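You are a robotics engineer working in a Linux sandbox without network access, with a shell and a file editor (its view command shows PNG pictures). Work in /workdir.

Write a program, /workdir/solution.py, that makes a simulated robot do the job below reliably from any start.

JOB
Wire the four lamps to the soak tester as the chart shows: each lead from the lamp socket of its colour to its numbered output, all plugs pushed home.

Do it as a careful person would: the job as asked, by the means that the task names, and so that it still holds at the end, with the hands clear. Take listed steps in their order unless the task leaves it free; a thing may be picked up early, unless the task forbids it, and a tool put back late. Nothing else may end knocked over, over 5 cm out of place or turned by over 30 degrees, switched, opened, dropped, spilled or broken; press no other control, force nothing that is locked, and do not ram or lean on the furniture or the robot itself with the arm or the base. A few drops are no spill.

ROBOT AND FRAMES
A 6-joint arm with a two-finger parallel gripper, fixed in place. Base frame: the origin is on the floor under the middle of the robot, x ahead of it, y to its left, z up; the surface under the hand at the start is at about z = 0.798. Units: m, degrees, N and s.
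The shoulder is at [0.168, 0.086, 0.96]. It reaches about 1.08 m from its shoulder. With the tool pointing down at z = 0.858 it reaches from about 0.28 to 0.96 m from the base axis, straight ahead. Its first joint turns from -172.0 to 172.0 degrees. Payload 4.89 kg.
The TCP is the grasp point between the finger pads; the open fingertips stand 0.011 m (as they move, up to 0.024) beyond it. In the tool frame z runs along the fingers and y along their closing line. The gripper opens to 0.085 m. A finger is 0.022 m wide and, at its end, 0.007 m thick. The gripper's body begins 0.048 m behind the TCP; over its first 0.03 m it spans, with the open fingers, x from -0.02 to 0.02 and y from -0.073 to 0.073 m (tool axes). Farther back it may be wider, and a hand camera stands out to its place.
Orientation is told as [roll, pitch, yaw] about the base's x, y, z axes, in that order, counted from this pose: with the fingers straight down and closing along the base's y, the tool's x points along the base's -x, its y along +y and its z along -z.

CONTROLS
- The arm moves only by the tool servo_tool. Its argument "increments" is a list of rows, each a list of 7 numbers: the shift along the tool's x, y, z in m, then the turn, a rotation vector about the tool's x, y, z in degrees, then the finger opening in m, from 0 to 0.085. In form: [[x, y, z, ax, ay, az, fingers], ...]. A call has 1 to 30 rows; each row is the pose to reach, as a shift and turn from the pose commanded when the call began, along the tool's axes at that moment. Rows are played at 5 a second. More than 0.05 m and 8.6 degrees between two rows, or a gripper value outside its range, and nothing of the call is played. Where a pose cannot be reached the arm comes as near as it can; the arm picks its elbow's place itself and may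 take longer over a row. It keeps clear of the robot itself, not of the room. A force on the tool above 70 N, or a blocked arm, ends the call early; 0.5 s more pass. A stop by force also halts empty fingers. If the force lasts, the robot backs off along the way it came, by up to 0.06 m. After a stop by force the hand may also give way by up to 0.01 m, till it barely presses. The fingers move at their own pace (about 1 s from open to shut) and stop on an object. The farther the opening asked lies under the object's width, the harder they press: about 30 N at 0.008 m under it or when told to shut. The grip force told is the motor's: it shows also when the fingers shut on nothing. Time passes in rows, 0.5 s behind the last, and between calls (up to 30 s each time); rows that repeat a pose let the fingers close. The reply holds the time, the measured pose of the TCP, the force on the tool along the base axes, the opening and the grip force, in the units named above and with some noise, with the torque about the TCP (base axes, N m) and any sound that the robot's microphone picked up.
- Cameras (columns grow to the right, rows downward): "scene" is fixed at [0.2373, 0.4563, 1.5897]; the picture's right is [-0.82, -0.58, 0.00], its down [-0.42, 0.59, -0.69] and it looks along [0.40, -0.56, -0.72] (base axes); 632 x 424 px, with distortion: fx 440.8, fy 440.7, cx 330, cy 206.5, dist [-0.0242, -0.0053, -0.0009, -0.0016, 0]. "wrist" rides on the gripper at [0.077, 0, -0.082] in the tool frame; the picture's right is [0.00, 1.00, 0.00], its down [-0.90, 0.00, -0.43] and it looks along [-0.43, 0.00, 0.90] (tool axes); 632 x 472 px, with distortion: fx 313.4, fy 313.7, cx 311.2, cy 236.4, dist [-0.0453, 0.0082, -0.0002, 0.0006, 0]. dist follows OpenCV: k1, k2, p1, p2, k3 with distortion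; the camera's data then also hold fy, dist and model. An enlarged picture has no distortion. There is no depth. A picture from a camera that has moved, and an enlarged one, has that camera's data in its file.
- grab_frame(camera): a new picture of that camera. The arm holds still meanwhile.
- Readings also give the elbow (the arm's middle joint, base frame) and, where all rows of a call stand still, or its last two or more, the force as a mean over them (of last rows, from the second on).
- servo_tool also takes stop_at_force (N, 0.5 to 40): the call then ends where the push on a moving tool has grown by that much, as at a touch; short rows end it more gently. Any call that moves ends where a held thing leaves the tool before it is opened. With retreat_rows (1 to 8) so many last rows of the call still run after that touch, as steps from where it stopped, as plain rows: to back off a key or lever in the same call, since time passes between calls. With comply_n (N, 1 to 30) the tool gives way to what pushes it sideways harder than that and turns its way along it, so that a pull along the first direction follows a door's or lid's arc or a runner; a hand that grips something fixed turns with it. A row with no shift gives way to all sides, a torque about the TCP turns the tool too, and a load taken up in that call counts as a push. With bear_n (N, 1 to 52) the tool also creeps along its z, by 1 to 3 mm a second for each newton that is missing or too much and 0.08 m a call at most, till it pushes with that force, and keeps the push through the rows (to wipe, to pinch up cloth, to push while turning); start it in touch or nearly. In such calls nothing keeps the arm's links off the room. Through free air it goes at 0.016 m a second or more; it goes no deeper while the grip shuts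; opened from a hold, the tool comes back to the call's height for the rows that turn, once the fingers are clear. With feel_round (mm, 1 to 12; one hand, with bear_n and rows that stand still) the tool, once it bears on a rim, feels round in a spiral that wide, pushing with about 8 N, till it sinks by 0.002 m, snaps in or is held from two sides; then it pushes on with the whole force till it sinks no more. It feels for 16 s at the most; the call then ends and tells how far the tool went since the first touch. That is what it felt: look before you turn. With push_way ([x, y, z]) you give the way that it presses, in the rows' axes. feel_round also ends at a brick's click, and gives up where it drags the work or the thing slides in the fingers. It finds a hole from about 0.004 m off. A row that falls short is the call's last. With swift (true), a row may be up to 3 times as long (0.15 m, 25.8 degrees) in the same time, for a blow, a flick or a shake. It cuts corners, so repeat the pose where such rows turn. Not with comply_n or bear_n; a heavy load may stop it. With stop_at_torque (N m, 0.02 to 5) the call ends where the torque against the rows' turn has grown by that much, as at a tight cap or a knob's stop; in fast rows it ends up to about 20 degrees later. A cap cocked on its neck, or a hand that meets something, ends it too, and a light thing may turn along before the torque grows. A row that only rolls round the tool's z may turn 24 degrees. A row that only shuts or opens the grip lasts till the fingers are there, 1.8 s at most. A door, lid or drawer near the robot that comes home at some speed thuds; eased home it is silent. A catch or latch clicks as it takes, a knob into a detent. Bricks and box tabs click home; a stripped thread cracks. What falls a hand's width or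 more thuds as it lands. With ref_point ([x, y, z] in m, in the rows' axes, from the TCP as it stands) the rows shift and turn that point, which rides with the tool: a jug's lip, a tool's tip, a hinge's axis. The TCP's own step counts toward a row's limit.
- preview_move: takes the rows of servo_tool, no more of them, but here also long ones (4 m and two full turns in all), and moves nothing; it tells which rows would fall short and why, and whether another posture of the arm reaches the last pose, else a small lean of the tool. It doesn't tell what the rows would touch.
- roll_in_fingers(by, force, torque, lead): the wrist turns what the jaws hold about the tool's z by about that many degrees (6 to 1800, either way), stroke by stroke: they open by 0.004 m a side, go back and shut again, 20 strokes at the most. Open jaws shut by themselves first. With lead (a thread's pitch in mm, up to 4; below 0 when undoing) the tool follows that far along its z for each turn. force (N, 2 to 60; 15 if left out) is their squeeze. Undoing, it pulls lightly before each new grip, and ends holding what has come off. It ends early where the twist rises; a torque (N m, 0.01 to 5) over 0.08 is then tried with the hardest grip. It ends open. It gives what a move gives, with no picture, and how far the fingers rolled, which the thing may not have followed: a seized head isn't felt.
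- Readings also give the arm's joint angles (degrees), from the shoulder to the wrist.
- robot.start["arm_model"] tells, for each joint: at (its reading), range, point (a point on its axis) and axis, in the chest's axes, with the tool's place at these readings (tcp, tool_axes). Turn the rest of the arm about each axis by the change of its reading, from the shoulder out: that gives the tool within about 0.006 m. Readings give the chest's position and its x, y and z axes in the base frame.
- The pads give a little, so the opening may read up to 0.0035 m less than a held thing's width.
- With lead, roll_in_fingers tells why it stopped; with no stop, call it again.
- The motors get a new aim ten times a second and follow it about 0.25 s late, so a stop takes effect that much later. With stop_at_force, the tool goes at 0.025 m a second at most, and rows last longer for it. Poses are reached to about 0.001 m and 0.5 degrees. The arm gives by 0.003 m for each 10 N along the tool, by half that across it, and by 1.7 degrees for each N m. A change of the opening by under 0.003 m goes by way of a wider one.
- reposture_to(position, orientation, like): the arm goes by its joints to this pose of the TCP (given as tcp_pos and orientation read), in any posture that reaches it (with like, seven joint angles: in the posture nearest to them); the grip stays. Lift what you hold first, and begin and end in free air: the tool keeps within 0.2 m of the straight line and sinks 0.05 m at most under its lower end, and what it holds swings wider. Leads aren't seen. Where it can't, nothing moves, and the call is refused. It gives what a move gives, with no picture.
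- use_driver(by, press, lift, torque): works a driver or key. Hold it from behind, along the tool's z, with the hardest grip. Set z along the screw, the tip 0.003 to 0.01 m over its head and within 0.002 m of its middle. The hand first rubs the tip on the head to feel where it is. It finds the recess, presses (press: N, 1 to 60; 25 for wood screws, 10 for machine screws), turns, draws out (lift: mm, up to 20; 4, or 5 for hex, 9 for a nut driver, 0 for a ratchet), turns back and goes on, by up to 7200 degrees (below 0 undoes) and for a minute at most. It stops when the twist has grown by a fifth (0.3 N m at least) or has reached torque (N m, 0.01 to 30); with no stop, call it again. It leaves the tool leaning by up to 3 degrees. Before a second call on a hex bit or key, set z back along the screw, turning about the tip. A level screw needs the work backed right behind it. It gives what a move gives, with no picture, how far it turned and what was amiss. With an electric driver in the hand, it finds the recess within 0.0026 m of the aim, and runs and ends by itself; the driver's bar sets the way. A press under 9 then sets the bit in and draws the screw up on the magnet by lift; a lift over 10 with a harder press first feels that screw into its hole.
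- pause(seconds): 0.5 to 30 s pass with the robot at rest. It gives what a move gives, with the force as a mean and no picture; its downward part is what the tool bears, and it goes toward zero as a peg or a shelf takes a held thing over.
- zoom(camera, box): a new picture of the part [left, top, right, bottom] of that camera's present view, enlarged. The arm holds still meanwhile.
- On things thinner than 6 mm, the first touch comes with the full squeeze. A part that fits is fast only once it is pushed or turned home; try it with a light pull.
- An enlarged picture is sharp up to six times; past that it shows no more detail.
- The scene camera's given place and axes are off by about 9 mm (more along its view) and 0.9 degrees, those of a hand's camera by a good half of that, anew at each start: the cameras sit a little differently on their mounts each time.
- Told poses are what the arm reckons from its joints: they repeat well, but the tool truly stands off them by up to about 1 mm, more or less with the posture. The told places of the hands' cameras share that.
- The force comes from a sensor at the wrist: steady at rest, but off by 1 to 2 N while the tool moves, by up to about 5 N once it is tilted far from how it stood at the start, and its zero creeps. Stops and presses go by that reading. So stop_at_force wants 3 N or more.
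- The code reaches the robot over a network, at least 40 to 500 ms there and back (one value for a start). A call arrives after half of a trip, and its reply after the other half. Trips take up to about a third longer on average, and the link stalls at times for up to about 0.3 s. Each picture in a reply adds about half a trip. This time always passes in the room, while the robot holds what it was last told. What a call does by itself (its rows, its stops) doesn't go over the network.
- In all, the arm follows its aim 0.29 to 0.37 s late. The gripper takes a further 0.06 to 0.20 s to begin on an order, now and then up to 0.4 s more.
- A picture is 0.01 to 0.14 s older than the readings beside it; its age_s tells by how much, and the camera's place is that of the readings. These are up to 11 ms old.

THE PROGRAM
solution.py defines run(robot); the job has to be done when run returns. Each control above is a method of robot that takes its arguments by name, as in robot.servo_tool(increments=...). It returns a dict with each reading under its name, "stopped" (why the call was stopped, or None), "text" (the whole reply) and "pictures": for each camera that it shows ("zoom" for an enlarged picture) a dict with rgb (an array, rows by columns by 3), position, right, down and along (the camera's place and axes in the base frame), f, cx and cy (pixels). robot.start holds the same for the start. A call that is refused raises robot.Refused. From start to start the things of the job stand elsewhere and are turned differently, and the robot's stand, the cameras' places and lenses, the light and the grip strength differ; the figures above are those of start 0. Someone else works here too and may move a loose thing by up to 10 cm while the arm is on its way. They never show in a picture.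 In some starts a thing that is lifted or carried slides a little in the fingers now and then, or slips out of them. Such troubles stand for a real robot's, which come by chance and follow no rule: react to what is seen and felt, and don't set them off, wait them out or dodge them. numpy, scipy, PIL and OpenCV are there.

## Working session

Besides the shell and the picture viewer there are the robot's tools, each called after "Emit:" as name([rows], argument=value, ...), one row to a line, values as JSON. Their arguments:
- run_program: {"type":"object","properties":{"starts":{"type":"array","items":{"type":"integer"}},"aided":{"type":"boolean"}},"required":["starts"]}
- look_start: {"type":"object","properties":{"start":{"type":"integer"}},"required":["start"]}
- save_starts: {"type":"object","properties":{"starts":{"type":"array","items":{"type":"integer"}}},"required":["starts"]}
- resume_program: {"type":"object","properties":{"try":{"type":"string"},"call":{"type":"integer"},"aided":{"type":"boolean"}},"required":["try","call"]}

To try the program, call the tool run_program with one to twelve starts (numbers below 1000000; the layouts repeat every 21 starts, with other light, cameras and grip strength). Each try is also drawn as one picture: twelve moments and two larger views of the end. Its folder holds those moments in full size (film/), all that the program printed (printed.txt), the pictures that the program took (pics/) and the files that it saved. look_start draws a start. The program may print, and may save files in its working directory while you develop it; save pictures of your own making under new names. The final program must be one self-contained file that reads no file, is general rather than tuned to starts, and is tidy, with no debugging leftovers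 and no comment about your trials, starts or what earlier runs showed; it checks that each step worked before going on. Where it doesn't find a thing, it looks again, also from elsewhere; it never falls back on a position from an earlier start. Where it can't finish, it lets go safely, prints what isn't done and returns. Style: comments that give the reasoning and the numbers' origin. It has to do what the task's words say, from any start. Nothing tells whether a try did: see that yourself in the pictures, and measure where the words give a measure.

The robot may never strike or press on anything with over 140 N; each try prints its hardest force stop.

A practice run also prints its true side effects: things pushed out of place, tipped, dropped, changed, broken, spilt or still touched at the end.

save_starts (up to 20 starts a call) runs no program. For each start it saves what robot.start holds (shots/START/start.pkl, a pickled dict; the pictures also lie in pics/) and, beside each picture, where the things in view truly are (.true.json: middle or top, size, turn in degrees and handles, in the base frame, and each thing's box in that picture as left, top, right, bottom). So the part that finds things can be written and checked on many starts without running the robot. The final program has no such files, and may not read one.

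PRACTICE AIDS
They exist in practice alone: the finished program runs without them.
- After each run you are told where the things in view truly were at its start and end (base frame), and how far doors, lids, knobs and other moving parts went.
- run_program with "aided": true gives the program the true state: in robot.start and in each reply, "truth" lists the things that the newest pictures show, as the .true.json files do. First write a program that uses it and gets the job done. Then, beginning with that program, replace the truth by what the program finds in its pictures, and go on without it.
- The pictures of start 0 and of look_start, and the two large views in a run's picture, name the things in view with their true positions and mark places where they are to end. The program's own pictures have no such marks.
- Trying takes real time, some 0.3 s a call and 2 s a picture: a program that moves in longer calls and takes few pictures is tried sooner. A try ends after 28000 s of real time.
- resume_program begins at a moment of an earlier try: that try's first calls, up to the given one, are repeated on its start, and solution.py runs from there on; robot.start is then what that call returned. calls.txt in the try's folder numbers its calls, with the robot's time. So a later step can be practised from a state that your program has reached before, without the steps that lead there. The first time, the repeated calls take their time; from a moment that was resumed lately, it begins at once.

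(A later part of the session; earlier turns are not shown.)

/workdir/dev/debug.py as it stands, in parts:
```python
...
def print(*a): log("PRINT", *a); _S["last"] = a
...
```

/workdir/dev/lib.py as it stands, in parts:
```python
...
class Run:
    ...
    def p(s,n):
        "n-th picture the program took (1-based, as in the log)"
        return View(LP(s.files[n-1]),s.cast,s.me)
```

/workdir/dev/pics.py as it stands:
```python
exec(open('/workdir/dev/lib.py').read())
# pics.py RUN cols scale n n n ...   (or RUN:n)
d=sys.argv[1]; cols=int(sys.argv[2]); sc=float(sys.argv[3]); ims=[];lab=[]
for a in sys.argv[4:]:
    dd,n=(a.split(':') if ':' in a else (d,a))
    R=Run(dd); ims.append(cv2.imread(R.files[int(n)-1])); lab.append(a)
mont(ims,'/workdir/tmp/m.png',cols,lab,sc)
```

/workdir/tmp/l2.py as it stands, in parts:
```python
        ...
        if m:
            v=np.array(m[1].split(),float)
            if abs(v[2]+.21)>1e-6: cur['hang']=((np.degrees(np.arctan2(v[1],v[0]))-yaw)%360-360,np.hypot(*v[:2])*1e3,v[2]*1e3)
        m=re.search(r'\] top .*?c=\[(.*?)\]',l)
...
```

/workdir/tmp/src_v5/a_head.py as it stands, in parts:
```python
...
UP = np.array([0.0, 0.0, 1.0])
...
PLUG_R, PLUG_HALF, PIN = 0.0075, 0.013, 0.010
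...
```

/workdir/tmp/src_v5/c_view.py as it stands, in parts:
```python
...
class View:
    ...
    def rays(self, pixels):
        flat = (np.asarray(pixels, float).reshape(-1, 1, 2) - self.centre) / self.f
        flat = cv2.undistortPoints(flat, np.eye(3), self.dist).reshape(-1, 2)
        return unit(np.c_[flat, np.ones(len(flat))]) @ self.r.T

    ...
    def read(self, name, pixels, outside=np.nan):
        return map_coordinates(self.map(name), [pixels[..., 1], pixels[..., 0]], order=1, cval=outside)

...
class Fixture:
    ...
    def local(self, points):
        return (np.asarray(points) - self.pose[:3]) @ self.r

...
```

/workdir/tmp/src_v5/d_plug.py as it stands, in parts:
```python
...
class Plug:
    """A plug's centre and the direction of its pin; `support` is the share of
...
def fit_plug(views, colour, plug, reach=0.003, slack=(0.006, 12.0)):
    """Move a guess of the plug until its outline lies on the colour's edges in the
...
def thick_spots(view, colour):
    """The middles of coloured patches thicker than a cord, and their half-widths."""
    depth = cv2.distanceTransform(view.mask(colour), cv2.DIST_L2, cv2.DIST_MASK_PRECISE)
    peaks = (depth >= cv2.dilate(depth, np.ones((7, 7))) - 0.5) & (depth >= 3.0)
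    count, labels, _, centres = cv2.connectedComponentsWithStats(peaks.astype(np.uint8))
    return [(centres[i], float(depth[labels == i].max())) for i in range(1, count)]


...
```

View /workdir/tmp/m.png

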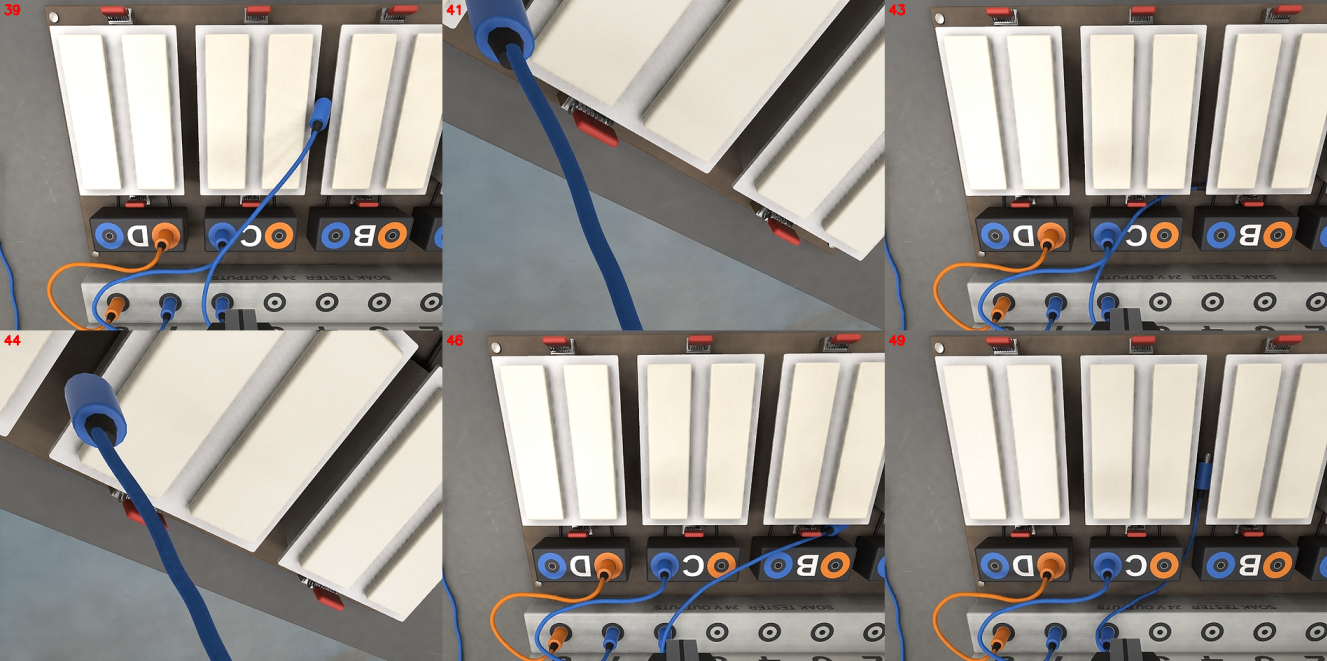

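```bash
cd /workdir; python3 tmp/l2.py 025 028; python3 - <<'E'
import sys
sys.argv=['x','025','028']
exec(open('tmp/l2.py').read().split("if __name__")[0])
U=[r for r in rows if not r['hang']]
print(len(U),sum(not r['ok'] for r in U))
for r in U: print(r['d'],r['s'],r['tr'],r['fresh'],r['ok'],r['var'],r['true'] if r['true'] is not None else r['res'])
E
```

```text
fresh True -104 n 54 fail 27 hang seen 51
     -180 -170 n 1 fail 0 reach 46 z -213
     -170 -160 n 5 fail 2 reach 52 z -211
     -160 -150 n 12 fail 3 reach 56 z -211
     -150 -140 n 14 fail 10 reach 58 z -212
     -140 -130 n 12 fail 5 reach 59 z -212
     -130 0 n 7 fail 6 reach 63 z -208
     +y near 31 fail 21 hang -140.0
     -y near 9 fail 5 hang -141.0
     -y far 14 fail 1 hang -156.0
fresh True -124 n 141 fail 38 hang seen 124
     -400 -180 n 5 fail 2 reach 46 z -211
     -180 -170 n 10 fail 3 reach 50 z -212
     -170 -160 n 17 fail 4 reach 53 z -211
     -160 -150 n 35 fail 10 reach 61 z -211
     -150 -140 n 38 fail 9 reach 63 z -213
     -140 -130 n 17 fail 4 reach 64 z -213
     -130 0 n 2 fail 0 reach 63 z -208
     +y near 65 fail 25 hang -150.0
     +y far 3 fail 0 hang -131.0
     -y near 39 fail 10 hang -148.0
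     -y far 34 fail 3 hang -161.0
fresh False -104 n 22 fail 3 hang seen 17
     -180 -170 n 1 fail 0 reach 54 z -212
     -170 -160 n 7 fail 1 reach 46 z -213
     -160 -150 n 5 fail 0 reach 55 z -216
     -150 -140 n 4 fail 0 reach 52 z -220
fresh False -124 n 52 fail 6 hang seen 42
     -400 -180 n 6 fail 0 reach 46 z -217
     -180 -170 n 23 fail 2 reach 52 z -213
     -170 -160 n 12 fail 0 reach 55 z -215
     -130 0 n 1 fail 0 reach 30 z -204
35 13
025_start1 10 0 True True -124 None
025_start1 10 2 False True -124 [-0.052  0.123  0.011]
025_start11 9 1 True False -124 None
025_start11 9 2 False False -124 [-0.022  0.174  0.007]
025_start11 8 0 True True -124 [-0.136  0.175  0.019]
025_start13 10 0 True True -124 [-0.112  0.036  0.02 ]
025_start13 9 0 True False -124 None
025_start16 11 0 True True -124 [-0.104  0.044  0.02 ]
025_start16 8 0 True False -124 None
025_start18 14 1 False True -124 [-0.136 -0.18   0.019]
025_start7 9 0 True True -124 [-0.104  0.164  0.019]
025_start9 13 0 True True -124 [-0.111 -0.069  0.021]
025_start9 8 0 True True -124 [-0.116  0.183  0.019]
028_start14 11 1 False True -104 [-0.126  0.057  0.02 ]
028_start15 15 0 True False -104 None
028_start15 15 1 False True -124 [-0.119 -0.184  0.02 ]
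028_start15 12 0 True True -124 [-0.138 -0.069  0.021]
028_start17 11 0 True True -104 None
028_start19 8 0 True True -104 [-0.13   0.214  0.019]
028_start21 13 2 False False -104 [-0.119 -0.002  0.009]
028_start21 13 3 False False -124 None
028_start21 13 4 False False -124 None
028_start21 13 5 False False -104 None
028_start21 13 0 False True -104 None
028_start22 12 0 True False -124 [-0.1   -0.124 -0.028]
028_start22 8 0 True True -124 [-0.118  0.189  0.018]
028_start3 15 0 True False -124 None
028_start3 13 0 True True -124 [-0.113 -0.028  0.02 ]
028_start3 8 0 True True -124 [-0.121  0.182  0.019]
028_start30 15 1 False True -124 [-0.123 -0.185  0.019]
028_start30 13 1 False True -124 [-0.137 -0.091  0.019]
028_start30 11 1 False False -124 [-0.124  0.006 -0.032]
028_start30 9 1 False True -104 [-0.118  0.201  0.019]
028_start6 14 1 False True -124 [-0.126 -0.179  0.019]
028_start8 14 0 True False -124 None
```

```bash
cd /workdir; cat src/d_plug.py; sed -n 1,110p src/c_view.py; cat dev/lib.py
```

```text
# ---------------------------------------------------------------- plugs in pictures

class Plug:
    """A plug's centre and the direction of its pin; `support` is the share of
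    its outline that a picture confirmed."""

    def __init__(self, centre, pin, support=0.0):
        self.centre, self.pin, self.support = np.array(centre, float), unit(pin), support

    def along(self, distance):
        return self.centre + self.pin * distance

    @property
    def tip(self):
        return self.along(PLUG_HALF + PIN)

    def seen_from(self, p, r):
        """The plug in the axes of a frame."""
        return Plug(r.T @ (self.centre - p), r.T @ self.pin, self.support)

    def placed(self, p, r):
        return Plug(p + r @ self.centre, r @ self.pin, self.support)


def outline(plug, eye):
    """Points on the outline of the plug's coloured part as seen from the eye, a
    direction along the outline and one out of it at each, and the part they are on."""
    sight = eye - plug.centre
    axial = sight @ plug.pin
    near = unit(sight - axial * plug.pin)
    side = np.cross(plug.pin, near)
    graze = np.arccos(min(0.9, PLUG_R / (sight @ near)))
    points, tangents, outward, parts = [], [], [], []
    for part, sign in enumerate((-1, 1)):
        out = near * np.cos(graze) + sign * side * np.sin(graze)
        for s in np.linspace(-0.85, 0.85, 16) * PLUG_HALF:
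            points.append(plug.along(s) + PLUG_R * out)
            tangents.append(plug.pin), outward.append(out), parts.append(part)
    # At an end that faces the eye the far rim is the outline, less what the pin or
    # sleeve hides; at the other end it is the near rim.
    for part, sign, hidden in ((2, 1, 0.0036), (3, -1, 0.0054)):
        facing = sign * axial > PLUG_HALF
        for lateral in np.linspace(-0.88, 0.88, 14):
            if not facing or abs(lateral) * PLUG_R > hidden:
                depth = np.sqrt(1 - lateral ** 2) * (-1 if facing else 1)
                points.append(plug.along(sign * PLUG_HALF) + PLUG_R * (near * depth + side * lateral))
                tangents.append(side * depth - near * lateral)
                outward.append(sign * plug.pin + 0.3 * (near * depth + side * lateral))
                parts.append(part)
    return np.array(points), np.array(tangents), np.array(outward), np.array(parts)


def fit_plug(views, colour, plug, reach=0.003, slack=(0.006, 12.0)):
    """Move a guess of the plug until its outline lies on the colour's edges in the
    pictures.  `reach` is how far edges are sought; `slack` (m, degrees) is the doubt
    in the guess, which holds what the pictures cannot tell."""
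    first = plug
    sideways = unit(np.cross(plug.pin, np.eye(3)[np.abs(plug.pin).argmin()]))
    tilts = np.array([sideways, np.cross(plug.pin, sideways)])
    # Pictures from different postures disagree by up to 1 mm, and a white lamp eats into the
    # outline.  So each may shift and widen it a little, unless it is the only one.
    own_doubts = [5e-4, 5e-4, 3e-4] if len(views) > 1 else [1e-6] * 3
    doubts = [slack[0]] * 3 + [np.radians(slack[1])] * 2 + own_doubts * len(views)
    prior, x = np.diag(1 / np.array(doubts)), np.zeros(len(doubts))
    for span in np.geomspace(reach, 0.0007, 6):
        plug = Plug(first.centre + x[:3], first.pin + x[3:5] @ tilts)
        design, errors, found, scatter = [], [], [], []
        for view, own in zip(views, np.eye(len(views))):
            points, tangents, outward, parts = outline(plug, view.p)
            pixels, scale = view.project(points), view.scale(plug.centre)
            normals = unit(view.project(points + 1e-4 * tangents) - pixels)[:, ::-1] * [1, -1]
            normals *= np.sign(((view.project(points + 1e-4 * outward) - pixels) * normals).sum(1))[:, None]
            offsets = np.linspace(-1, 1, 31) * max(span * scale, 3.0)
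            own_rates = np.kron(own, np.c_[normals, np.ones(len(normals))]) * scale
            steps = (own_rates @ x[5:])[:, None] + offsets
            profiles = view.read(colour, pixels[:, None] + normals[:, None] * steps[..., None])
            edge, fall = falling_edge(np.nan_to_num(profiles), offsets)
            good = (fall > 0.1) & np.isfinite(profiles).all(1) & (profiles[:, :16].max(1) > PURE[colour])
            lever = (points - plug.centre) @ plug.pin
            moves = [np.tile(axis, (len(points), 1)) for axis in np.eye(3)] + [np.outer(lever, t) for t in tilts]
            rates = np.array([((view.project(points + 1e-4 * m) - pixels) * normals).sum(1) / 1e-4 for m in moves]).T
            rates = np.c_[rates, own_rates]
            noise = 0.5 + 6e-5 * scale  # pixels: the grain, and the plug's rounded edges
            design.append(rates[good] / noise), errors.append(edge[good] / noise)
            scatter.append(np.full(good.sum(), max(1.0, 0.3 * span * scale / noise)))
            close = good & (np.abs(edge) < 2 * noise)
            found.append([close[parts == part].mean() for part in range(4)])
        design, errors, scatter = np.vstack(design), np.concatenate(errors), np.concatenate(scatter)
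        step = np.zeros(len(x))
        for _ in range(4):
            weight = 1 / np.sqrt(1 + ((errors - design @ step) / scatter) ** 2) / scatter
            step = np.linalg.lstsq(np.vstack([design * weight[:, None], prior]),
                                   np.r_[errors * weight, -prior @ x], rcond=None)[0]
        x = x + step
    return Plug(first.centre + x[:3], first.pin + x[3:5] @ tilts, float(np.mean(found)))


def fit_held(view, colour, plug):
    """The gripped plug, which may have slid or turned between the pads; None if it is not
    to be seen.  The pads shade its sides, so its two ends are used: their places tell the
    slide, their distance apart the depth, and the curves of their rims the tilt."""
    near = unit(np.cross(plug.pin, np.cross(view.p - plug.centre, plug.pin)))
    side = np.cross(plug.pin, near)
    steps = np.linspace(-0.032, 0.032, 321)
    line = plug.centre + PLUG_R * near + steps[:, None] * plug.pin
    purity = np.median([view.sample(colour, line + t * side, 0.0) for t in (-0.002, 0, 0.002)], axis=0)
    # In the hand's shadow the colour is less pure than in the open.
    runs, _ = label(purity > np.clip(0.5 * np.percentile(purity, 80), 0.08, 0.8 * PURE[colour]))
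    body = steps[runs == 1 + np.bincount(runs, minlength=2)[1:].argmax()]
    if not 0.017 < len(body) * 2e-4 < 0.033:
        return None
    plug = Plug(plug.along(body.mean()), plug.pin)
    offsets = np.linspace(-0.002, 0.002, 61)
    flanks = [falling_edge(np.mean([view.sample(colour, plug.along(s) + sign * side * (PLUG_R + offsets[:, None]), 0.0)
                                    for s in (-0.0118, 0.011, 0.0118)], axis=0), offsets)[0] for sign in (1, -1)]
    plug = Plug(plug.centre + side * (flanks[0] - flanks[1]) / 2, plug.pin)
    lateral = np.linspace(-0.85, 0.85, 11)[:, None]

    def rims(x):
        centre, pin = plug.along(x[0]) + x[1] * near, turn(side * x[2]) @ plug.pin
        arc = np.cross(side, pin) * np.sqrt(1 - lateral ** 2)
        # The colour seems to reach 0.2 mm past each end.  The eye sees the far rim of a face
        # that is turned to it; at the back, the foot of the sleeve (radius 4.75 mm) hides that.
        front, back = (centre + sign * (PLUG_HALF + 0.0002) * pin for sign in (1, -1))
        facing = (view.p - back) @ pin < 0
        return view.project(np.vstack([
            front + PLUG_R * (side * lateral - arc * np.sign((view.p - front) @ pin)),
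            back + 0.00475 * side * lateral + (0.00475 * arc if facing else np.cross(side, pin) * np.sqrt(
                PLUG_R ** 2 - (0.00475 * lateral) ** 2))]))

    x, scale = np.zeros(3), view.scale(plug.centre)
    ahead = unit(view.project(plug.tip) - view.project(plug.centre)) * np.repeat([1, -1], 11)[:, None]
    for span in (0.004, 0.0015):
        offsets = np.linspace(-span, span, 61) * scale
        edge, fall = falling_edge(view.read(colour, rims(x)[:, None] + ahead[:, None] * offsets[:, None], 0.0), offsets)
        seen = rims(x) + ahead * edge[:, None]
        x = least_squares(lambda x: np.r_[((rims(x) - seen) * ahead).sum(1) * (fall > 0.05) / (1.2e-4 * scale),
                                          x[1] / 0.003, x[2] / 8], x, loss="soft_l1", x_scale=[1e-3, 1e-3, 3]).x
    return Plug(plug.along(x[0]) + x[1] * near, turn(side * x[2]) @ plug.pin)


def likeness(view, colour, centres, pins):
    """How much the picture looks like a plug at each centre and pin direction:
    colour on the body and none beside it, a dark sleeve, then the cord.  1 is best."""
    side = unit(np.cross(pins, view.p - centres) + 1e-9)

    def spots(places):
        s, t = np.array(places).T[:, None, :, None] * 1e-3
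        return centres[:, None] + pins[:, None] * s + side[:, None] * t

    def coloured(places):
        return np.clip(view.sample(colour, spots(places), 0.0) / PURE[colour] * 2 - 1.5, 0, 1)

    body = [(s, t) for s in (-10, -5, 0, 5, 10) for t in (-5.5, 0, 5.5)]
    beside = [(s, t) for s in (-9, 0, 9) for t in (-10, 10)] + [(19, -5), (19, 5), (20, 0)]
    sleeve = [(-19, 0), (-21, 0)]
    dark = view.sample("grey", spots(sleeve), 255.0).mean(1) / (view.sample("grey", spots(body), 0.0).mean(1) + 1)
    cord = coloured([(-28, t) for t in (-3, -1.5, 0, 1.5, 3)]).max(1)
    return (0.6 * coloured(body).mean(1) - 0.5 * coloured(beside).mean(1) - 0.15 * coloured(sleeve).mean(1)
            + 0.3 * np.clip((0.8 - dark) / 0.3, 0, 1) + 0.1 * cord)


PIN_TRIES = np.array([[np.cos(a) * np.cos(dip), np.sin(a) * np.cos(dip), -np.sin(dip)]
                      for dip, count in ((0, 36), (0.5, 24), (1.0, 16), (1.4, 6), (-0.5, 16))
                      for a in np.arange(count) * 2 * np.pi / count])


def thick_spots(view, colour):
    """The middles of coloured patches thicker than a cord, and their half-widths."""
    depth = cv2.distanceTransform(view.mask(colour), cv2.DIST_L2, cv2.DIST_MASK_PRECISE)
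    peaks = (depth >= cv2.dilate(depth, np.ones((7, 7))) - 0.5) & (depth >= 3.0)
    count, labels, _, centres = cv2.connectedComponentsWithStats(peaks.astype(np.uint8))
    return [(centres[i], float(depth[labels == i].max())) for i in range(1, count)]


def plug_at(views, colour, guesses):
    """The plug that best explains the pictures near one of the guessed centres, or None."""

    def alike(centres, pins):
        return np.mean([likeness(view, colour, centres, pins) for view in views], axis=0)

    def best_of(places):
        centres, pins = np.repeat(places, len(PIN_TRIES), axis=0), np.tile(PIN_TRIES, (len(places), 1))
        scores = alike(centres, pins) - 0.06 * np.abs(pins[:, 2])  # of two that look alike, the flatter one
        return Plug(centres[scores.argmax()], pins[scores.argmax()], scores.max())

    pin = best_of(guesses).pin
    plug = best_of(np.array([c + pin * s for c in guesses for s in np.linspace(-0.006, 0.006, 7)]))
    if plug.support < 0.5:
        return None
    plug = fit_plug(views, colour, fit_plug(views, colour, plug))
    return plug if plug.support > 0.5 and alike(plug.centre[None], plug.pin[None])[0] > 0.62 else None


def in_line(view, ray, plugs, within=0.012):
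    return any(np.linalg.norm(np.cross(plug.centre - view.p, ray)) < within for plug in plugs)


def find_plugs(view, colour, fixture, known=()):
    """The plugs of a colour that lie on or near the table and the fixture, but for the known ones."""
    plugs = []
    for pixel, half_width in sorted(thick_spots(view, colour), key=lambda spot: -spot[1]):
        ray = view.rays(pixel)[0]
        rest = fixture.resting_place(view.p, ray, PLUG_R)
        ratio = half_width / (PLUG_R * view.scale(rest))
        if not 0.68 < ratio < 1.6 or in_line(view, ray, [*plugs, *known]):
            continue
        # One that looks too large for that place is nearer, held up by its cord.
        guesses = [rest] + [view.p + (rest - view.p) / ratio] * int(ratio > 1.08)
        plug = plug_at([view], colour, np.array(guesses))
        if plug is not None:
            plugs.append(plug)
    return plugs


def settle(plug, view, fixture):
    """One picture tells a plug's height and tilt poorly: seen square on, its rounded ends make it
    seem to dip by up to 16 degrees.  If it may be lying flat on the surface under it, it is taken to."""
    ray = unit(plug.centre - view.p)
    centre = fixture.resting_place(view.p, ray, PLUG_R)
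    surface = fixture.height(centre)
    centre = view.p + ray * (surface + PLUG_R - view.p[2]) / ray[2]
    pin = unit(plug.pin - ray * plug.pin[2] / ray[2])
    distance = np.linalg.norm(centre - view.p)
    doubt = 1.2 / (2 * PLUG_R * view.scale(centre))  # a little over a pixel of the plug's width
    flat = np.all(fixture.height([centre + 0.006 * pin, centre - 0.008 * pin]) == surface)
    near = np.linalg.norm(centre - plug.centre) < 0.003 + 1.8 * doubt * distance
    if flat and near and -0.3 - 4 * doubt < plug.pin[2] < 0.14 + 4 * doubt:
        return Plug(centre, pin, plug.support)
    return plug


def socket_shows(view, socket, colour, mouth):
    """What a picture tells of a socket: "home", "high", "empty", or None if it is hidden.  The
    black sleeve of a plug that is home seems to begin 27 mm over the socket, give or take 0.7;
    one that has not snapped in stands 3 mm higher or more."""

    def coloured(points, name=colour):
        return view.sample(name, points, 0.0) > 0.8 * PURE[name]

    hole, heights = mouth + 0.0025 * CIRCLE[::4], np.arange(0.016, 0.038, 0.0002)
    if not view.shows(np.vstack([hole, mouth + 0.04 * UP])).all():
        return None
    if np.mean([coloured(hole, name) for name in COLOURS]) < 0.05:
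        return "empty" if find_ring(view, socket, mouth, 0.002) is not None else None
    # Three lines up the body, over its back and along the sleeve, whose radius is 4.75 mm.
    near = [turn(UP * degrees) @ level(view.p - mouth) for degrees in (-20, 0, 20)]
    lines = mouth + 0.00475 * np.array(near)[:, None] + heights[:, None] * UP
    bright = view.sample("bright", lines)
    foot, _ = falling_edge(bright.mean(0), heights)
    above, below = (np.abs(heights - foot - middle) < 0.002 for middle in (0.003, -0.003))
    # A plug hides the hole, which tells it from the coloured ring round an empty socket.
    if not (coloured(hole).mean() > 0.7 and coloured(lines)[:, below].sum() > 45 and above.sum() > 10
            and np.percentile(bright[:, above], 70) < 0.5 * np.median(bright[:, below])):
        return None
    return "home" if foot < 0.0287 else "high"


# ---------------------------------------------------------------- cords in pictures

def cord_points(view, fixture, plugs):
    """Points of all that is coloured but these plugs, taken to be cords lying flat."""
    mask = np.max([view.mask(colour, 0.8) for colour in COLOURS], axis=0)
    for plug in plugs:
        hull = cv2.convexHull(view.project(outline(plug, view.p)[0]).round().astype(np.int32))
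        cv2.fillPoly(mask, [hull], 0)
        cv2.polylines(mask, [hull], True, 0, int(4 + 0.003 * view.scale(plug.centre)))
    step = max(1, int(0.001 * view.scale(view.p + 0.2 * view.r[:, 2])))
    pixels = np.argwhere(mask[::step, ::step])[:, ::-1] * step
    if not len(pixels):
        return np.zeros((0, 3))
    rays = view.rays(pixels)
    rays = rays[rays[:, 2] < -0.3]
    points = np.zeros_like(rays)
    for surface in fixture.pose[2] + np.array([TABLE_Z, RIM_Z, STRIP_Z]):  # the highest hit counts
        hits = view.p + rays * (surface + CORD_R - view.p[2]) / rays[:, 2:]
        lands = fixture.height(hits) > surface - 0.004
        points[lands] = hits[lands]
    return points


# ---------------------------------------------------------------- pictures

def colour_cast(picture):
    """A camera's tint, from the greys that make up most of the room."""
    pixels = cv2.GaussianBlur(np.asarray(picture["rgb"], np.float32), (0, 0), 1.5).reshape(-1, 3)
    grey = pixels.mean(1)
    plain = (grey > 70) & (pixels.max(1) < 245) & (np.ptp(pixels, axis=1) < 0.25 * grey)
    return np.median(pixels[plain] / grey[plain, None], axis=0) if plain.any() else np.ones(3)


class View:
    """A picture with its camera, in the base frame."""

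    def __init__(self, picture, cast=np.ones(3), mount_error=np.zeros(6)):
        self.rgb = (np.asarray(picture["rgb"]) / cast).astype(np.float32)
        self.told_p = np.array(picture["position"], float)
        self.told_r = Rotation.from_matrix(
            np.c_[picture["right"], picture["down"], picture["along"]]).as_matrix()
        self.f = np.array([picture["f"], picture.get("fy") or picture["f"]], float)
        self.centre = np.array([picture["cx"], picture["cy"]], float)
        self.dist = np.array(picture.get("dist", np.zeros(5)), float)
        self.size = np.array(self.rgb.shape[1::-1])
        self.maps = {}
        self.correct(mount_error)

    def correct(self, mount_error):
        """Apply the camera's shift (m) and turn (degrees) on its mount."""
        self.p = self.told_p + self.told_r @ mount_error[:3]
        self.r = self.told_r @ turn(mount_error[3:])

    def project(self, points):
        local = (np.asarray(points) - self.p) @ self.r
        # Points behind or far beside the camera are kept outside the picture.
        x, y = np.moveaxis(np.clip(local[..., :2] / np.maximum(local[..., 2:], 1e-6), -1.8, 1.8), -1, 0)
        k1, k2, p1, p2, k3 = self.dist
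        r2 = x * x + y * y
        gain = 1 + r2 * (k1 + r2 * (k2 + r2 * k3))
        return self.centre + self.f * np.stack([x * gain + 2 * p1 * x * y + p2 * (r2 + 2 * x * x),
                                                y * gain + p1 * (r2 + 2 * y * y) + 2 * p2 * x * y], -1)

    def rays(self, pixels):
        flat = (np.asarray(pixels, float).reshape(-1, 1, 2) - self.centre) / self.f
        flat = cv2.undistortPoints(flat, np.eye(3), self.dist).reshape(-1, 2)
        return unit(np.c_[flat, np.ones(len(flat))]) @ self.r.T

    def scale(self, point):
        """Pixels per metre at a point."""
        return self.f[0] / max((point - self.p) @ self.r[:, 2], 1e-3)

    def shows(self, points, border=3):
        pixels = self.project(points)
        return np.all((pixels > border) & (pixels < self.size - border), axis=-1)

    def map(self, name):
        """'grey' is the mean of the channels and 'bright' the strongest.  'orange' and 'blue' tell how
        pure that colour is, whatever the light: about 0.4 on the leads, under 0.1 on the bench."""
        if name not in self.maps:
            red, green, blue = np.moveaxis(cv2.GaussianBlur(self.rgb, (0, 0), 0.6), -1, 0)
            light = np.minimum(red + green + blue + 25, 450)  # capped, for whitish highlights
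            if name == "grey":
                self.maps[name] = (red + green + blue) / 3
            elif name == "bright":
                self.maps[name] = np.max([red, green, blue], axis=0)
            elif name == "orange":  # the second term rules out the clamps' red
                self.maps[name] = np.minimum(red - blue, 5 * (green - blue)) / light
            else:
                self.maps[name] = (blue - red) / light
        return self.maps[name]

    def mask(self, colour, strictness=1.0):
        return (self.map(colour) > strictness * PURE[colour]).astype(np.uint8)

    def read(self, name, pixels, outside=np.nan):
        return map_coordinates(self.map(name), [pixels[..., 1], pixels[..., 0]], order=1, cval=outside)

    def sample(self, name, points, outside=np.nan):
        return self.read(name, self.project(points), outside)


PURE = {"orange": 0.24, "blue": 0.21}  # about half-way between a lead and its background
COLOURS = ("orange", "blue")  # of the lamp sockets, alternating from lamp A on


class Camera:
    """The hand camera."""

    def __init__(self, robot, arm):
        self.robot, self.arm = robot, arm
        picture = robot.start["pictures"]["wrist"]
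        self.cast, self.mount_error = colour_cast(picture), np.zeros(6)
        self.lens = View(picture)  # moved into tool axes, it tells where things will appear
        self.lens.told_p, self.lens.told_r = arm.r.T @ (self.lens.p - arm.p), arm.r.T @ self.lens.r
        self.lens.correct(self.mount_error)

    def look(self):
        return View(self.robot.grab_frame(camera="wrist")["pictures"]["wrist"], self.cast, self.mount_error)

    def zoom(self, point, radius):
        """An enlarged picture that shows at least this far round a point."""
        self.lens.correct(self.mount_error)
        local, size = self.arm.r.T @ (point - self.arm.p), self.lens.size
        share = np.clip(2 * radius * self.lens.scale(local) / size[1], 1 / 6, 1)  # sharp up to six times
        corner = np.clip(self.lens.project(local) - share * size / 2, 0, (1 - share) * size)
        reply = self.robot.zoom(camera="wrist", box=[int(v) for v in (*corner, *(corner + share * size))])
        return View(reply["pictures"]["zoom"], self.cast, self.mount_error)

    def pose_for(self, target, heading, slant, distance):
        """The tool pose that looks at a target along a heading, `slant` degrees off the
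import pickle,time,json,glob,sys,os
for f in sorted(glob.glob('/workdir/src/*.py')): exec(compile(open(f).read(),f,'exec'))
np.set_printoptions(precision=4,suppress=True,linewidth=170)
sys.path.insert(0,'/workdir/dev')
from mont import mont
def L(f): return pickle.load(open(f,'rb'))
def LP(f):
    P=json.load(open(f[:-4]+'.json')); P['rgb']=cv2.imread(f[:-4]+'.png')[:,:,::-1]; return P
def draw(im,view,plug,c=(0,255,0),s=1):
    pts=outline(plug,view.p)[0]
    for u in (view.project(pts)+.5)*s-.5: cv2.circle(im,(int(u[0]*16),int(u[1]*16)),10,c,-1,cv2.LINE_AA,4)
    u=(view.project(plug.tip)+.5)*s-.5; cv2.circle(im,(int(u[0]),int(u[1])),2,(0,0,255),-1)
def bgr(v): return np.ascontiguousarray(np.clip(v.rgb[:,:,::-1],0,255)).astype(np.uint8)
def SV(i,cam):
    P=L(f'shots/{i}/start.pkl')['pictures'][cam]; return View(P,colour_cast(P))
import re
def logfile(d): return (glob.glob(d+'/log.txt')+glob.glob(d+'/*/log.txt')+[d+'/printed.txt'])[0]
class Run:
    def __init__(s,d):
        s.d='/workdir/runs/'+d if not d.startswith('/') else d
        l=[x for x in open(logfile(s.d)) if ' CAL ' in x][-1]
        a=[np.array(eval(x)) for x in re.findall(r'\[[^\[\]]*,[^\[\]]*\]',l)]
        s.fx=Fixture(a[0]); s.me=a[1]; s.cast=a[2]
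        s.files=sorted(glob.glob(s.d+'/pics/*.png'),key=lambda f:(int(os.path.basename(f).split('_')[0]),f))[2:]
    def p(s,n):
        "n-th picture the program took (1-based, as in the log)"
        return View(LP(s.files[n-1]),s.cast,s.me)
```

```bash
cd /workdir; python3 - <<'E'
s=open('tmp/l2.py').read()
s=s.replace("            v=np.array(m[1].split(),float)\n            if abs(v[2]+.21)","            v=np.array(m[1].split(),float); cur['hp']=int(re.search(r' p(\\d+)\\]',l)[1]); cur['hv']=v; cur['yaw']=yaw\n            if abs(v[2]+.21)")
open('tmp/l2.py','w').write(s)
import sys,os
sys.argv=['x','025','028']
exec(open('tmp/l2.py').read().split("if __name__")[0])
U=[r for r in rows if not r['hang']]
os.system('python3 dev/pics.py x 7 0.36 '+' '.join(f"{r['d']}:{r['hp']}" for r in U))
E
```

```text
(no output)
```

View /workdir/tmp/m.png

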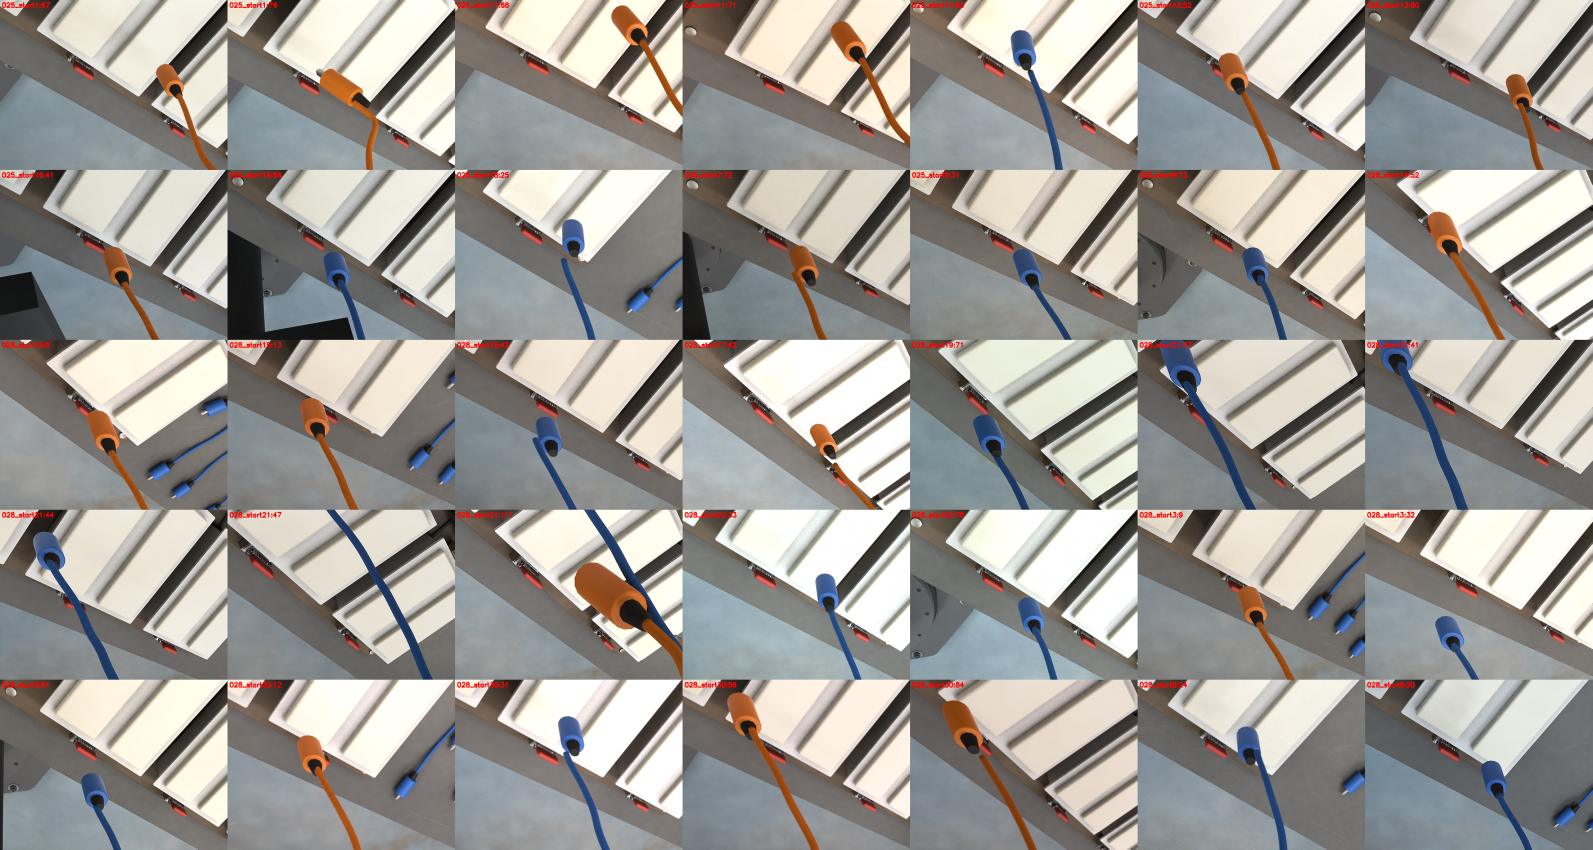

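```bash
cd /workdir; cat > tmp/h1.py <<'E'
exec(open('/workdir/dev/lib.py').read())
R=Run('028_start21')
for n in (21,29,33,37,41,44,47):
    v=R.p(n)
    # tool pose from the camera
    cam_r=np.c_[[0,1,0],[-0.9,0,-0.43],[-0.43,0,0.9]]
    for c in ('blue','orange'):
        for px,hw in sorted(thick_spots(v,c),key=lambda s:-s[1])[:1]:
            ray=v.rays(px)[0]
            d=v.f[0]*PLUG_R/hw/(ray@v.r[:,2])
            g=v.p+ray*d
            p=fit_plug([v],c,Plug(g,-UP),reach=0.006,slack=(0.02,25))
            p=fit_plug([v],c,p,reach=0.003,slack=(0.02,25))
            print(n,c,'cam',R.fx.local(v.p),'guess',R.fx.local(g),'fit',R.fx.local(p.centre),p.pin@R.fx.r,round(p.support,2))
E
python3 tmp/h1.py; sed -n 110,120p src/c_view.py; grep -E "held:|> lay" runs/028_start21/log.txt | sed -n 7,20p
```

```text
21 blue cam [-0.0667 -0.0254  0.3666] guess [-0.1732 -0.1886  0.0553] fit [-0.1651 -0.1771  0.0825] [ 0.0431 -0.0206 -0.9989] 0.87
29 blue cam [-0.0612  0.1218  0.3466] guess [-0.1941 -0.031   0.0657] fit [-0.1868 -0.0239  0.0872] [-0.0486 -0.0628 -0.9968] 0.79
33 blue cam [-0.0618  0.1121  0.3472] guess [-0.1825 -0.0292  0.0508] fit [-0.1721 -0.0183  0.0811] [ 0.005  -0.0745 -0.9972] 0.76
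37 blue cam [-0.0946  0.1527  0.3188] guess [-0.1494  0.033   0.0833] fit [-0.1506  0.0297  0.0824] [ 0.0584  0.0248 -0.998 ] 0.61
41 blue cam [-0.0632  0.1006  0.3514] guess [-0.1775 -0.0097 -0.0271] fit [-0.1823 -0.0127 -0.0232] [-0.137   0.1074 -0.9847] 0.2
44 blue cam [-0.0315  0.1159  0.3446] guess [-0.3193 -0.206  -0.0864] fit [-0.3581 -0.2486 -0.1677] [ 0.1657  0.2462 -0.9549] 0.52
47 blue cam [-0.0983  0.1214  0.3282] guess [-0.1662 -0.3304 -0.0162] fit [-0.1686 -0.3662 -0.066 ] [ 0.1823  0.2896 -0.9396] 0.5
        """The tool pose that looks at a target along a heading, `slant` degrees off the
        vertical.  It appears 15 degrees above the picture's middle, clear of the fingers."""
        side = np.cross(UP, heading)
        rot = turn(side * (10.5 - slant)) @ np.c_[heading, side, UP] @ TOOL_DOWN
        eye = target + distance * turn(-side * slant) @ UP
        return eye - rot @ self.lens.p, rot


def falling_edge(profiles, offsets):
    """Where each profile falls most steeply, and by how much it falls there."""
    slope = -gaussian_filter1d(profiles, 2.0, axis=-1, order=1, mode="nearest")
[184s c111 p20] > lay 14 0
[210s c121 p22] held: slide -0.7 depth 1.2 y -0.4 tilt 1.2
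[250s c147 p26] held: slide -0.9 depth -0.2 y 0.3 tilt -1.3
[276s c164 p28] > lay 13 0
[302s c174 p30] held: slide -0.5 depth 0.8 y -0.4 tilt -0.7
[339s c198 p32] > lay 13 1
[363s c208 p34] held: slide -0.0 depth 0.7 y -0.2 tilt 0.3
[400s c232 p36] > lay 13 2
[425s c242 p38] held: slide 0.6 depth -0.2 y -0.1 tilt 0.1
[461s c266 p40] > lay 13 3
[486s c276 p42] held: slide -1.2 depth -0.2 y -0.3 tilt -0.6
[517s c297 p43] > lay 13 4
[542s c307 p45] held: slide -0.3 depth -0.2 y -0.3 tilt -1.1
[573s c328 p46] > lay 13 5
```

```bash
cd /workdir; python3 dev/pics.py 028_start21 4 0.6 29 30 33 34 37 38 42 45
```

```text
(no output)
```

View /workdir/tmp/m.png

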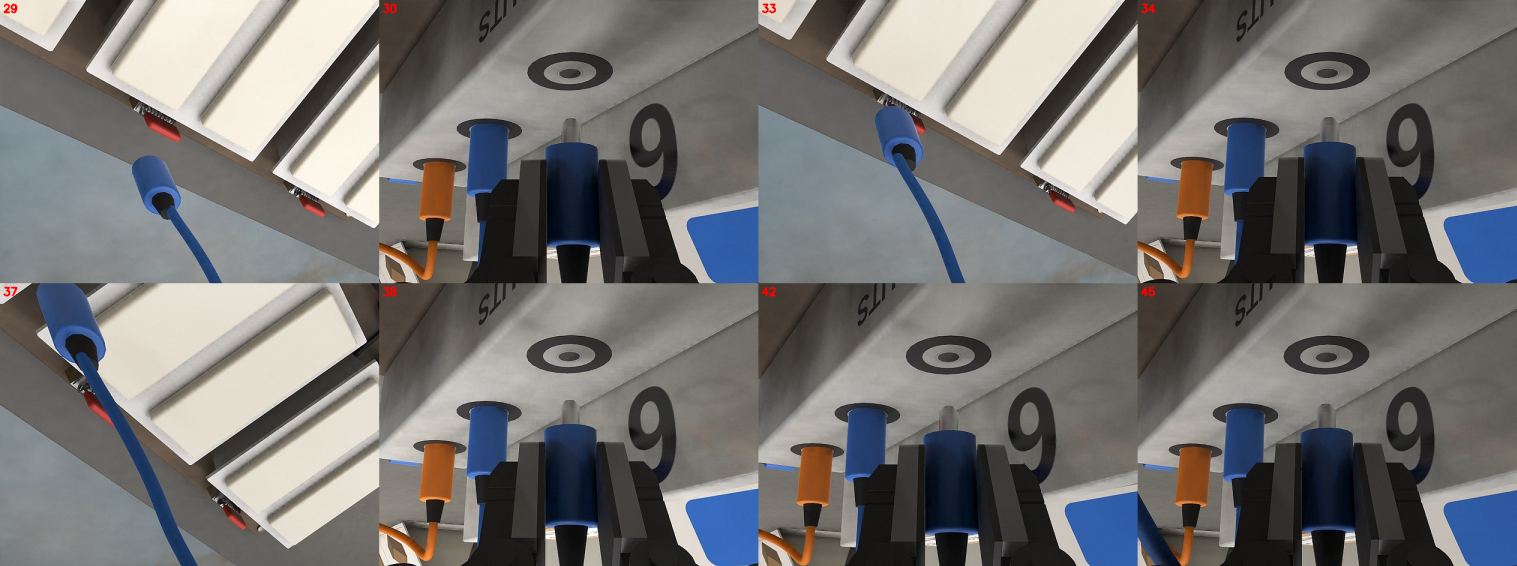

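```bash
cd /workdir; cat dev/ed.py; sed -n 60,234p src/b_arm.py
```

```text
def sub(f,a,b,n=1):
    s=open(f).read(); assert s.count(a)>=1,(f,a); assert n==0 or s.count(a)==n,(f,a,s.count(a)); open(f,'w').write(s.replace(a,b))
def cut(f,a,b,new=''):
    s=open(f).read(); i=s.index(a); j=s.index(b,i) if b else len(s); open(f,'w').write(s[:i]+new+s[j:])
A,B,C,D,E,F,G=['/workdir/src/'+n for n in ('a_head.py','b_arm.py','c_view.py','d_plug.py','e_chart.py','f_plan.py','g_job.py')]
            found = self.follow(q, position, rot) if abs(spin) < 230 else None
            if found is not None and self.margin(found) > 0:
                return found
        return None

    def balls(self, q):
        """Balls (x, y, z, radius) round the forearm's end and the wrist joints."""
        _, _, points, axes = self.forward(q)
        elbow, first, second, flange = points[2:]
        third = flange - 0.1 * axes[5]  # where the last two axes cross
        forearm = [first + 0.3 * (elbow - first), first, first + 0.35 * (first - second)]
        wrist = [(first + second) / 2, second + 0.3 * (second - third), second, (second + third) / 2,
                 *(third + along * axes[5] for along in (-0.03, 0.0, 0.05, 0.1, 0.15))]
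        return np.c_[forearm + wrist, [0.075] * len(forearm) + [0.052] * len(wrist)]


@functools.lru_cache
def hand_balls(opening):
    """Balls (x, y, z, radius) in tool axes that fill the hand and its camera,
    after the given finger sizes and pictures of the linkage."""
    half = opening / 2
    balls = [[0, 0, -0.095, 0.042], [0, 0, -0.13, 0.042], [0, 0, -0.16, 0.042],
             [0, 0, -0.07, 0.026], [-0.04, 0, -0.115, 0.018],
             [0.082, 0, -0.093, 0.021], [0.055, 0, -0.11, 0.015]]
    for side in (-1, 1):
        for x in (-0.009, 0.0, 0.009):
            balls += [[x, side * (half + y), TIP_Z - 0.002, 0.002] for y in (0.002, 0.005)]
            balls += [[x * 0.8, side * (half + 0.004), TIP_Z - z, 0.004] for z in (0.009, 0.018)]
        for x in (-0.006, 0.006):
            balls += [[x, side * (half + 0.006), -0.004, 0.006],
                      [x, side * (half + 0.011), -0.019, 0.008],
                      [x, side * (half + 0.025), -0.028, 0.008],
                      [x * 2, side * (half / 2 + 0.012), -0.042, 0.009]]
        balls += [[0, side * (half * 0.75 + 0.034), -0.041, 0.01],
                  [0, side * (half * 0.5 + 0.044), -0.055, 0.01],
                  [0, side * (half * 0.2 + 0.056), -0.07, 0.011],
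                  [0, side * 0.044, -0.078, 0.012]]
    return np.array(balls, float)


class Arm:
    """Moves the tool.  Rows count from the commanded pose, so that is kept here."""

    ROW_M, ROW_DEG, ROWS = 0.049, 8.4, 30  # just under servo_tool's limits

    def __init__(self, robot):
        self.robot = robot
        self.model = Kinematics(robot.start)
        self.sounds = Counter()  # how often each sound was heard
        self.take(robot.start)
        self.aim_p, self.aim_r = self.p, self.r
        self.opening = min(robot.start["width"], 0.085)

    def take(self, reply):
        self.p = np.array(reply["tcp_pos"])
        self.r = Rotation.from_euler("xyz", reply["orientation"], degrees=True).as_matrix() @ TOOL_DOWN
        self.q = np.array(reply["joint angles"])[self.model.used]
        self.force = np.array(reply.get("mean force", reply["contact_force"]))
        self.width, self.time = reply["width"], reply["time_s"]
        self.stopped = reply["stopped"]
        for line in re.findall(r"heard: (.*)", reply["text"]):
            self.sounds.update(re.findall(r"snap|pop", line))

    def row(self, p, r):
        return [*map(float, self.aim_r.T @ (p - self.aim_p)), *map(float, turn_of(self.aim_r.T @ r)),
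                float(self.opening)]

    def allows(self, poses):
        """Ask the robot whether it can follow the poses; the model does not show its stand."""
        stride = -(-len(poses) // self.ROWS)
        rows = np.array([self.row(p, r) for p, r in poses[::-stride][::-1]])
        for last, spin in zip(rows[:, 3:6], rows[1:, 3:6]):
            if np.linalg.norm(spin - last) > 180:  # go on turning the same way past half a turn
                spin *= 1 - 360 / np.linalg.norm(spin)
        return "would fall short" not in self.robot.preview_move(increments=rows.tolist())

    def play(self, poses, **options):
        """Run the poses as rows; False if the robot ended them early."""
        while poses:
            rows = []
            for p, r in poses[:self.ROWS]:
                if rows and np.linalg.norm(rows[-1][3:6]) > 150:  # rotation vectors wrap at 180
                    break
                rows.append(self.row(p, r))
            reply = self.robot.servo_tool(increments=rows, **options)
            self.take(reply)
            if self.stopped or "out of reach" in reply["text"]:
                self.aim_p, self.aim_r = self.p, self.r
                self.stopped = self.stopped or "out of reach"
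                return False
            self.aim_p, self.aim_r = poses[len(rows) - 1]
            poses = poses[len(rows):]
        return True

    def rows(self, stations, point=np.zeros(3), step=ROW_M, start=None):
        """Poses that take a point of the tool along straight lines.  A station is
        (place, tool axes) or (place, tool axes, step)."""
        last_p, last_r = start or (self.aim_p, self.aim_r)
        poses = []
        for station in stations:
            place, rot = station[:2]
            origin, spin = last_p + last_r @ point, turn_of(last_r.T @ rot)
            angle = np.linalg.norm(spin)
            length = np.linalg.norm(place - origin) + np.radians(angle) * np.linalg.norm(point)
            count = int(np.ceil(max(length / (station[2:] or [step])[0], angle / self.ROW_DEG, 1e-6)))
            for t in np.arange(1, count + 1) / count:
                r = last_r @ turn(spin * t)
                poses.append((origin + (place - origin) * t - r @ point, r))
            last_p, last_r = poses[-1]
        return poses

    def joints_along(self, poses, q=None):
        """The joint angles at each pose, or None if the arm cannot follow them."""
        q, found = self.q if q is None else q, []
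        for p, r in poses:
            q = self.model.follow(q, p, r)
            if q is None:
                return None
            found.append(q)
        return found

    def move(self, stations, point=np.zeros(3), step=ROW_M, rest=0):
        poses = self.rows(stations, point, step)
        if not self.play(poses + poses[-1:] * rest):
            raise Trouble(f"a move ended early: {self.stopped}")

    def feel(self, p, r, force):
        """Go slowly towards a pose; whether the tool met something on the way."""
        poses, way = self.rows([(p, r)], step=0.005), unit(p - self.aim_p)
        if self.play(poses + poses[-1:] * 2, stop_at_force=force):
            return False
        if "on the row's line" in self.stopped:  # the measured pose is off by what the touch bends
            self.aim_p, self.aim_r = p + way * ((self.p - p) @ way), r
        return True

    def recentre(self):
        """At rest in free air, poses are reached to about 1 mm.  Any more is an error in the
        commanded pose as kept here, which a stop has left behind."""
        if np.linalg.norm(self.aim_p - self.p) > 0.0016:
            log("recentre", (self.aim_p - self.p) * 1e3, turn_of(self.aim_r @ self.r.T))  # DEV
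            self.aim_p = self.p

    def glide(self, places, point, step=0.04):
        """Take a point of the tool through places without setting a hanging lead swinging:
        the path is averaged twice over the swing's period of 0.9 s, which is 4.5 rows."""
        path = np.array([p for p, _ in self.rows([(place, self.aim_r) for place in places], point, step)])
        period = np.array([0.25, 1, 1, 1, 1, 0.25]) / 4.5
        steps = convolve(np.diff(path, axis=0, prepend=[self.aim_p]), np.convolve(period, period)[:, None])
        self.move([(p, self.aim_r) for p in self.aim_p + np.cumsum(steps, axis=0)])

    def rest(self, seconds):
        self.take(self.robot.pause(seconds=seconds))

    def grip(self, opening):
        self.opening = opening
        self.play([(self.aim_p, self.aim_r)])

    def swing(self, p, r, start=None, q=None):
        """Stations to a pose.  They turn the tool the way the joints allow, which
        may be the long way round, and bow in where the line leaves the reach."""
        from_p, from_r = start or (self.aim_p, self.aim_r)
        q = self.q if q is None else q
        goal = self.model.solve(p, r)
        if goal is None:
            return None
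        options = [[(p, r)]]
        middle = [self.model.forward(q + (goal - q) * t)[:2] for t in (0.25, 0.5, 0.75)]
        options.append([(from_p + (p - from_p) * t, m[1]) for t, m in zip((0.25, 0.5, 0.75), middle)]
                       + [(p, r)])
        options.append([(np.maximum(m[0], [-9, -9, min(from_p[2], p[2])]), m[1]) for m in middle]
                       + [(p, r)])
        for stations in options:
            if self.joints_along(self.rows(stations, start=(from_p, from_r)), q) is not None:
                return stations
        return None
```

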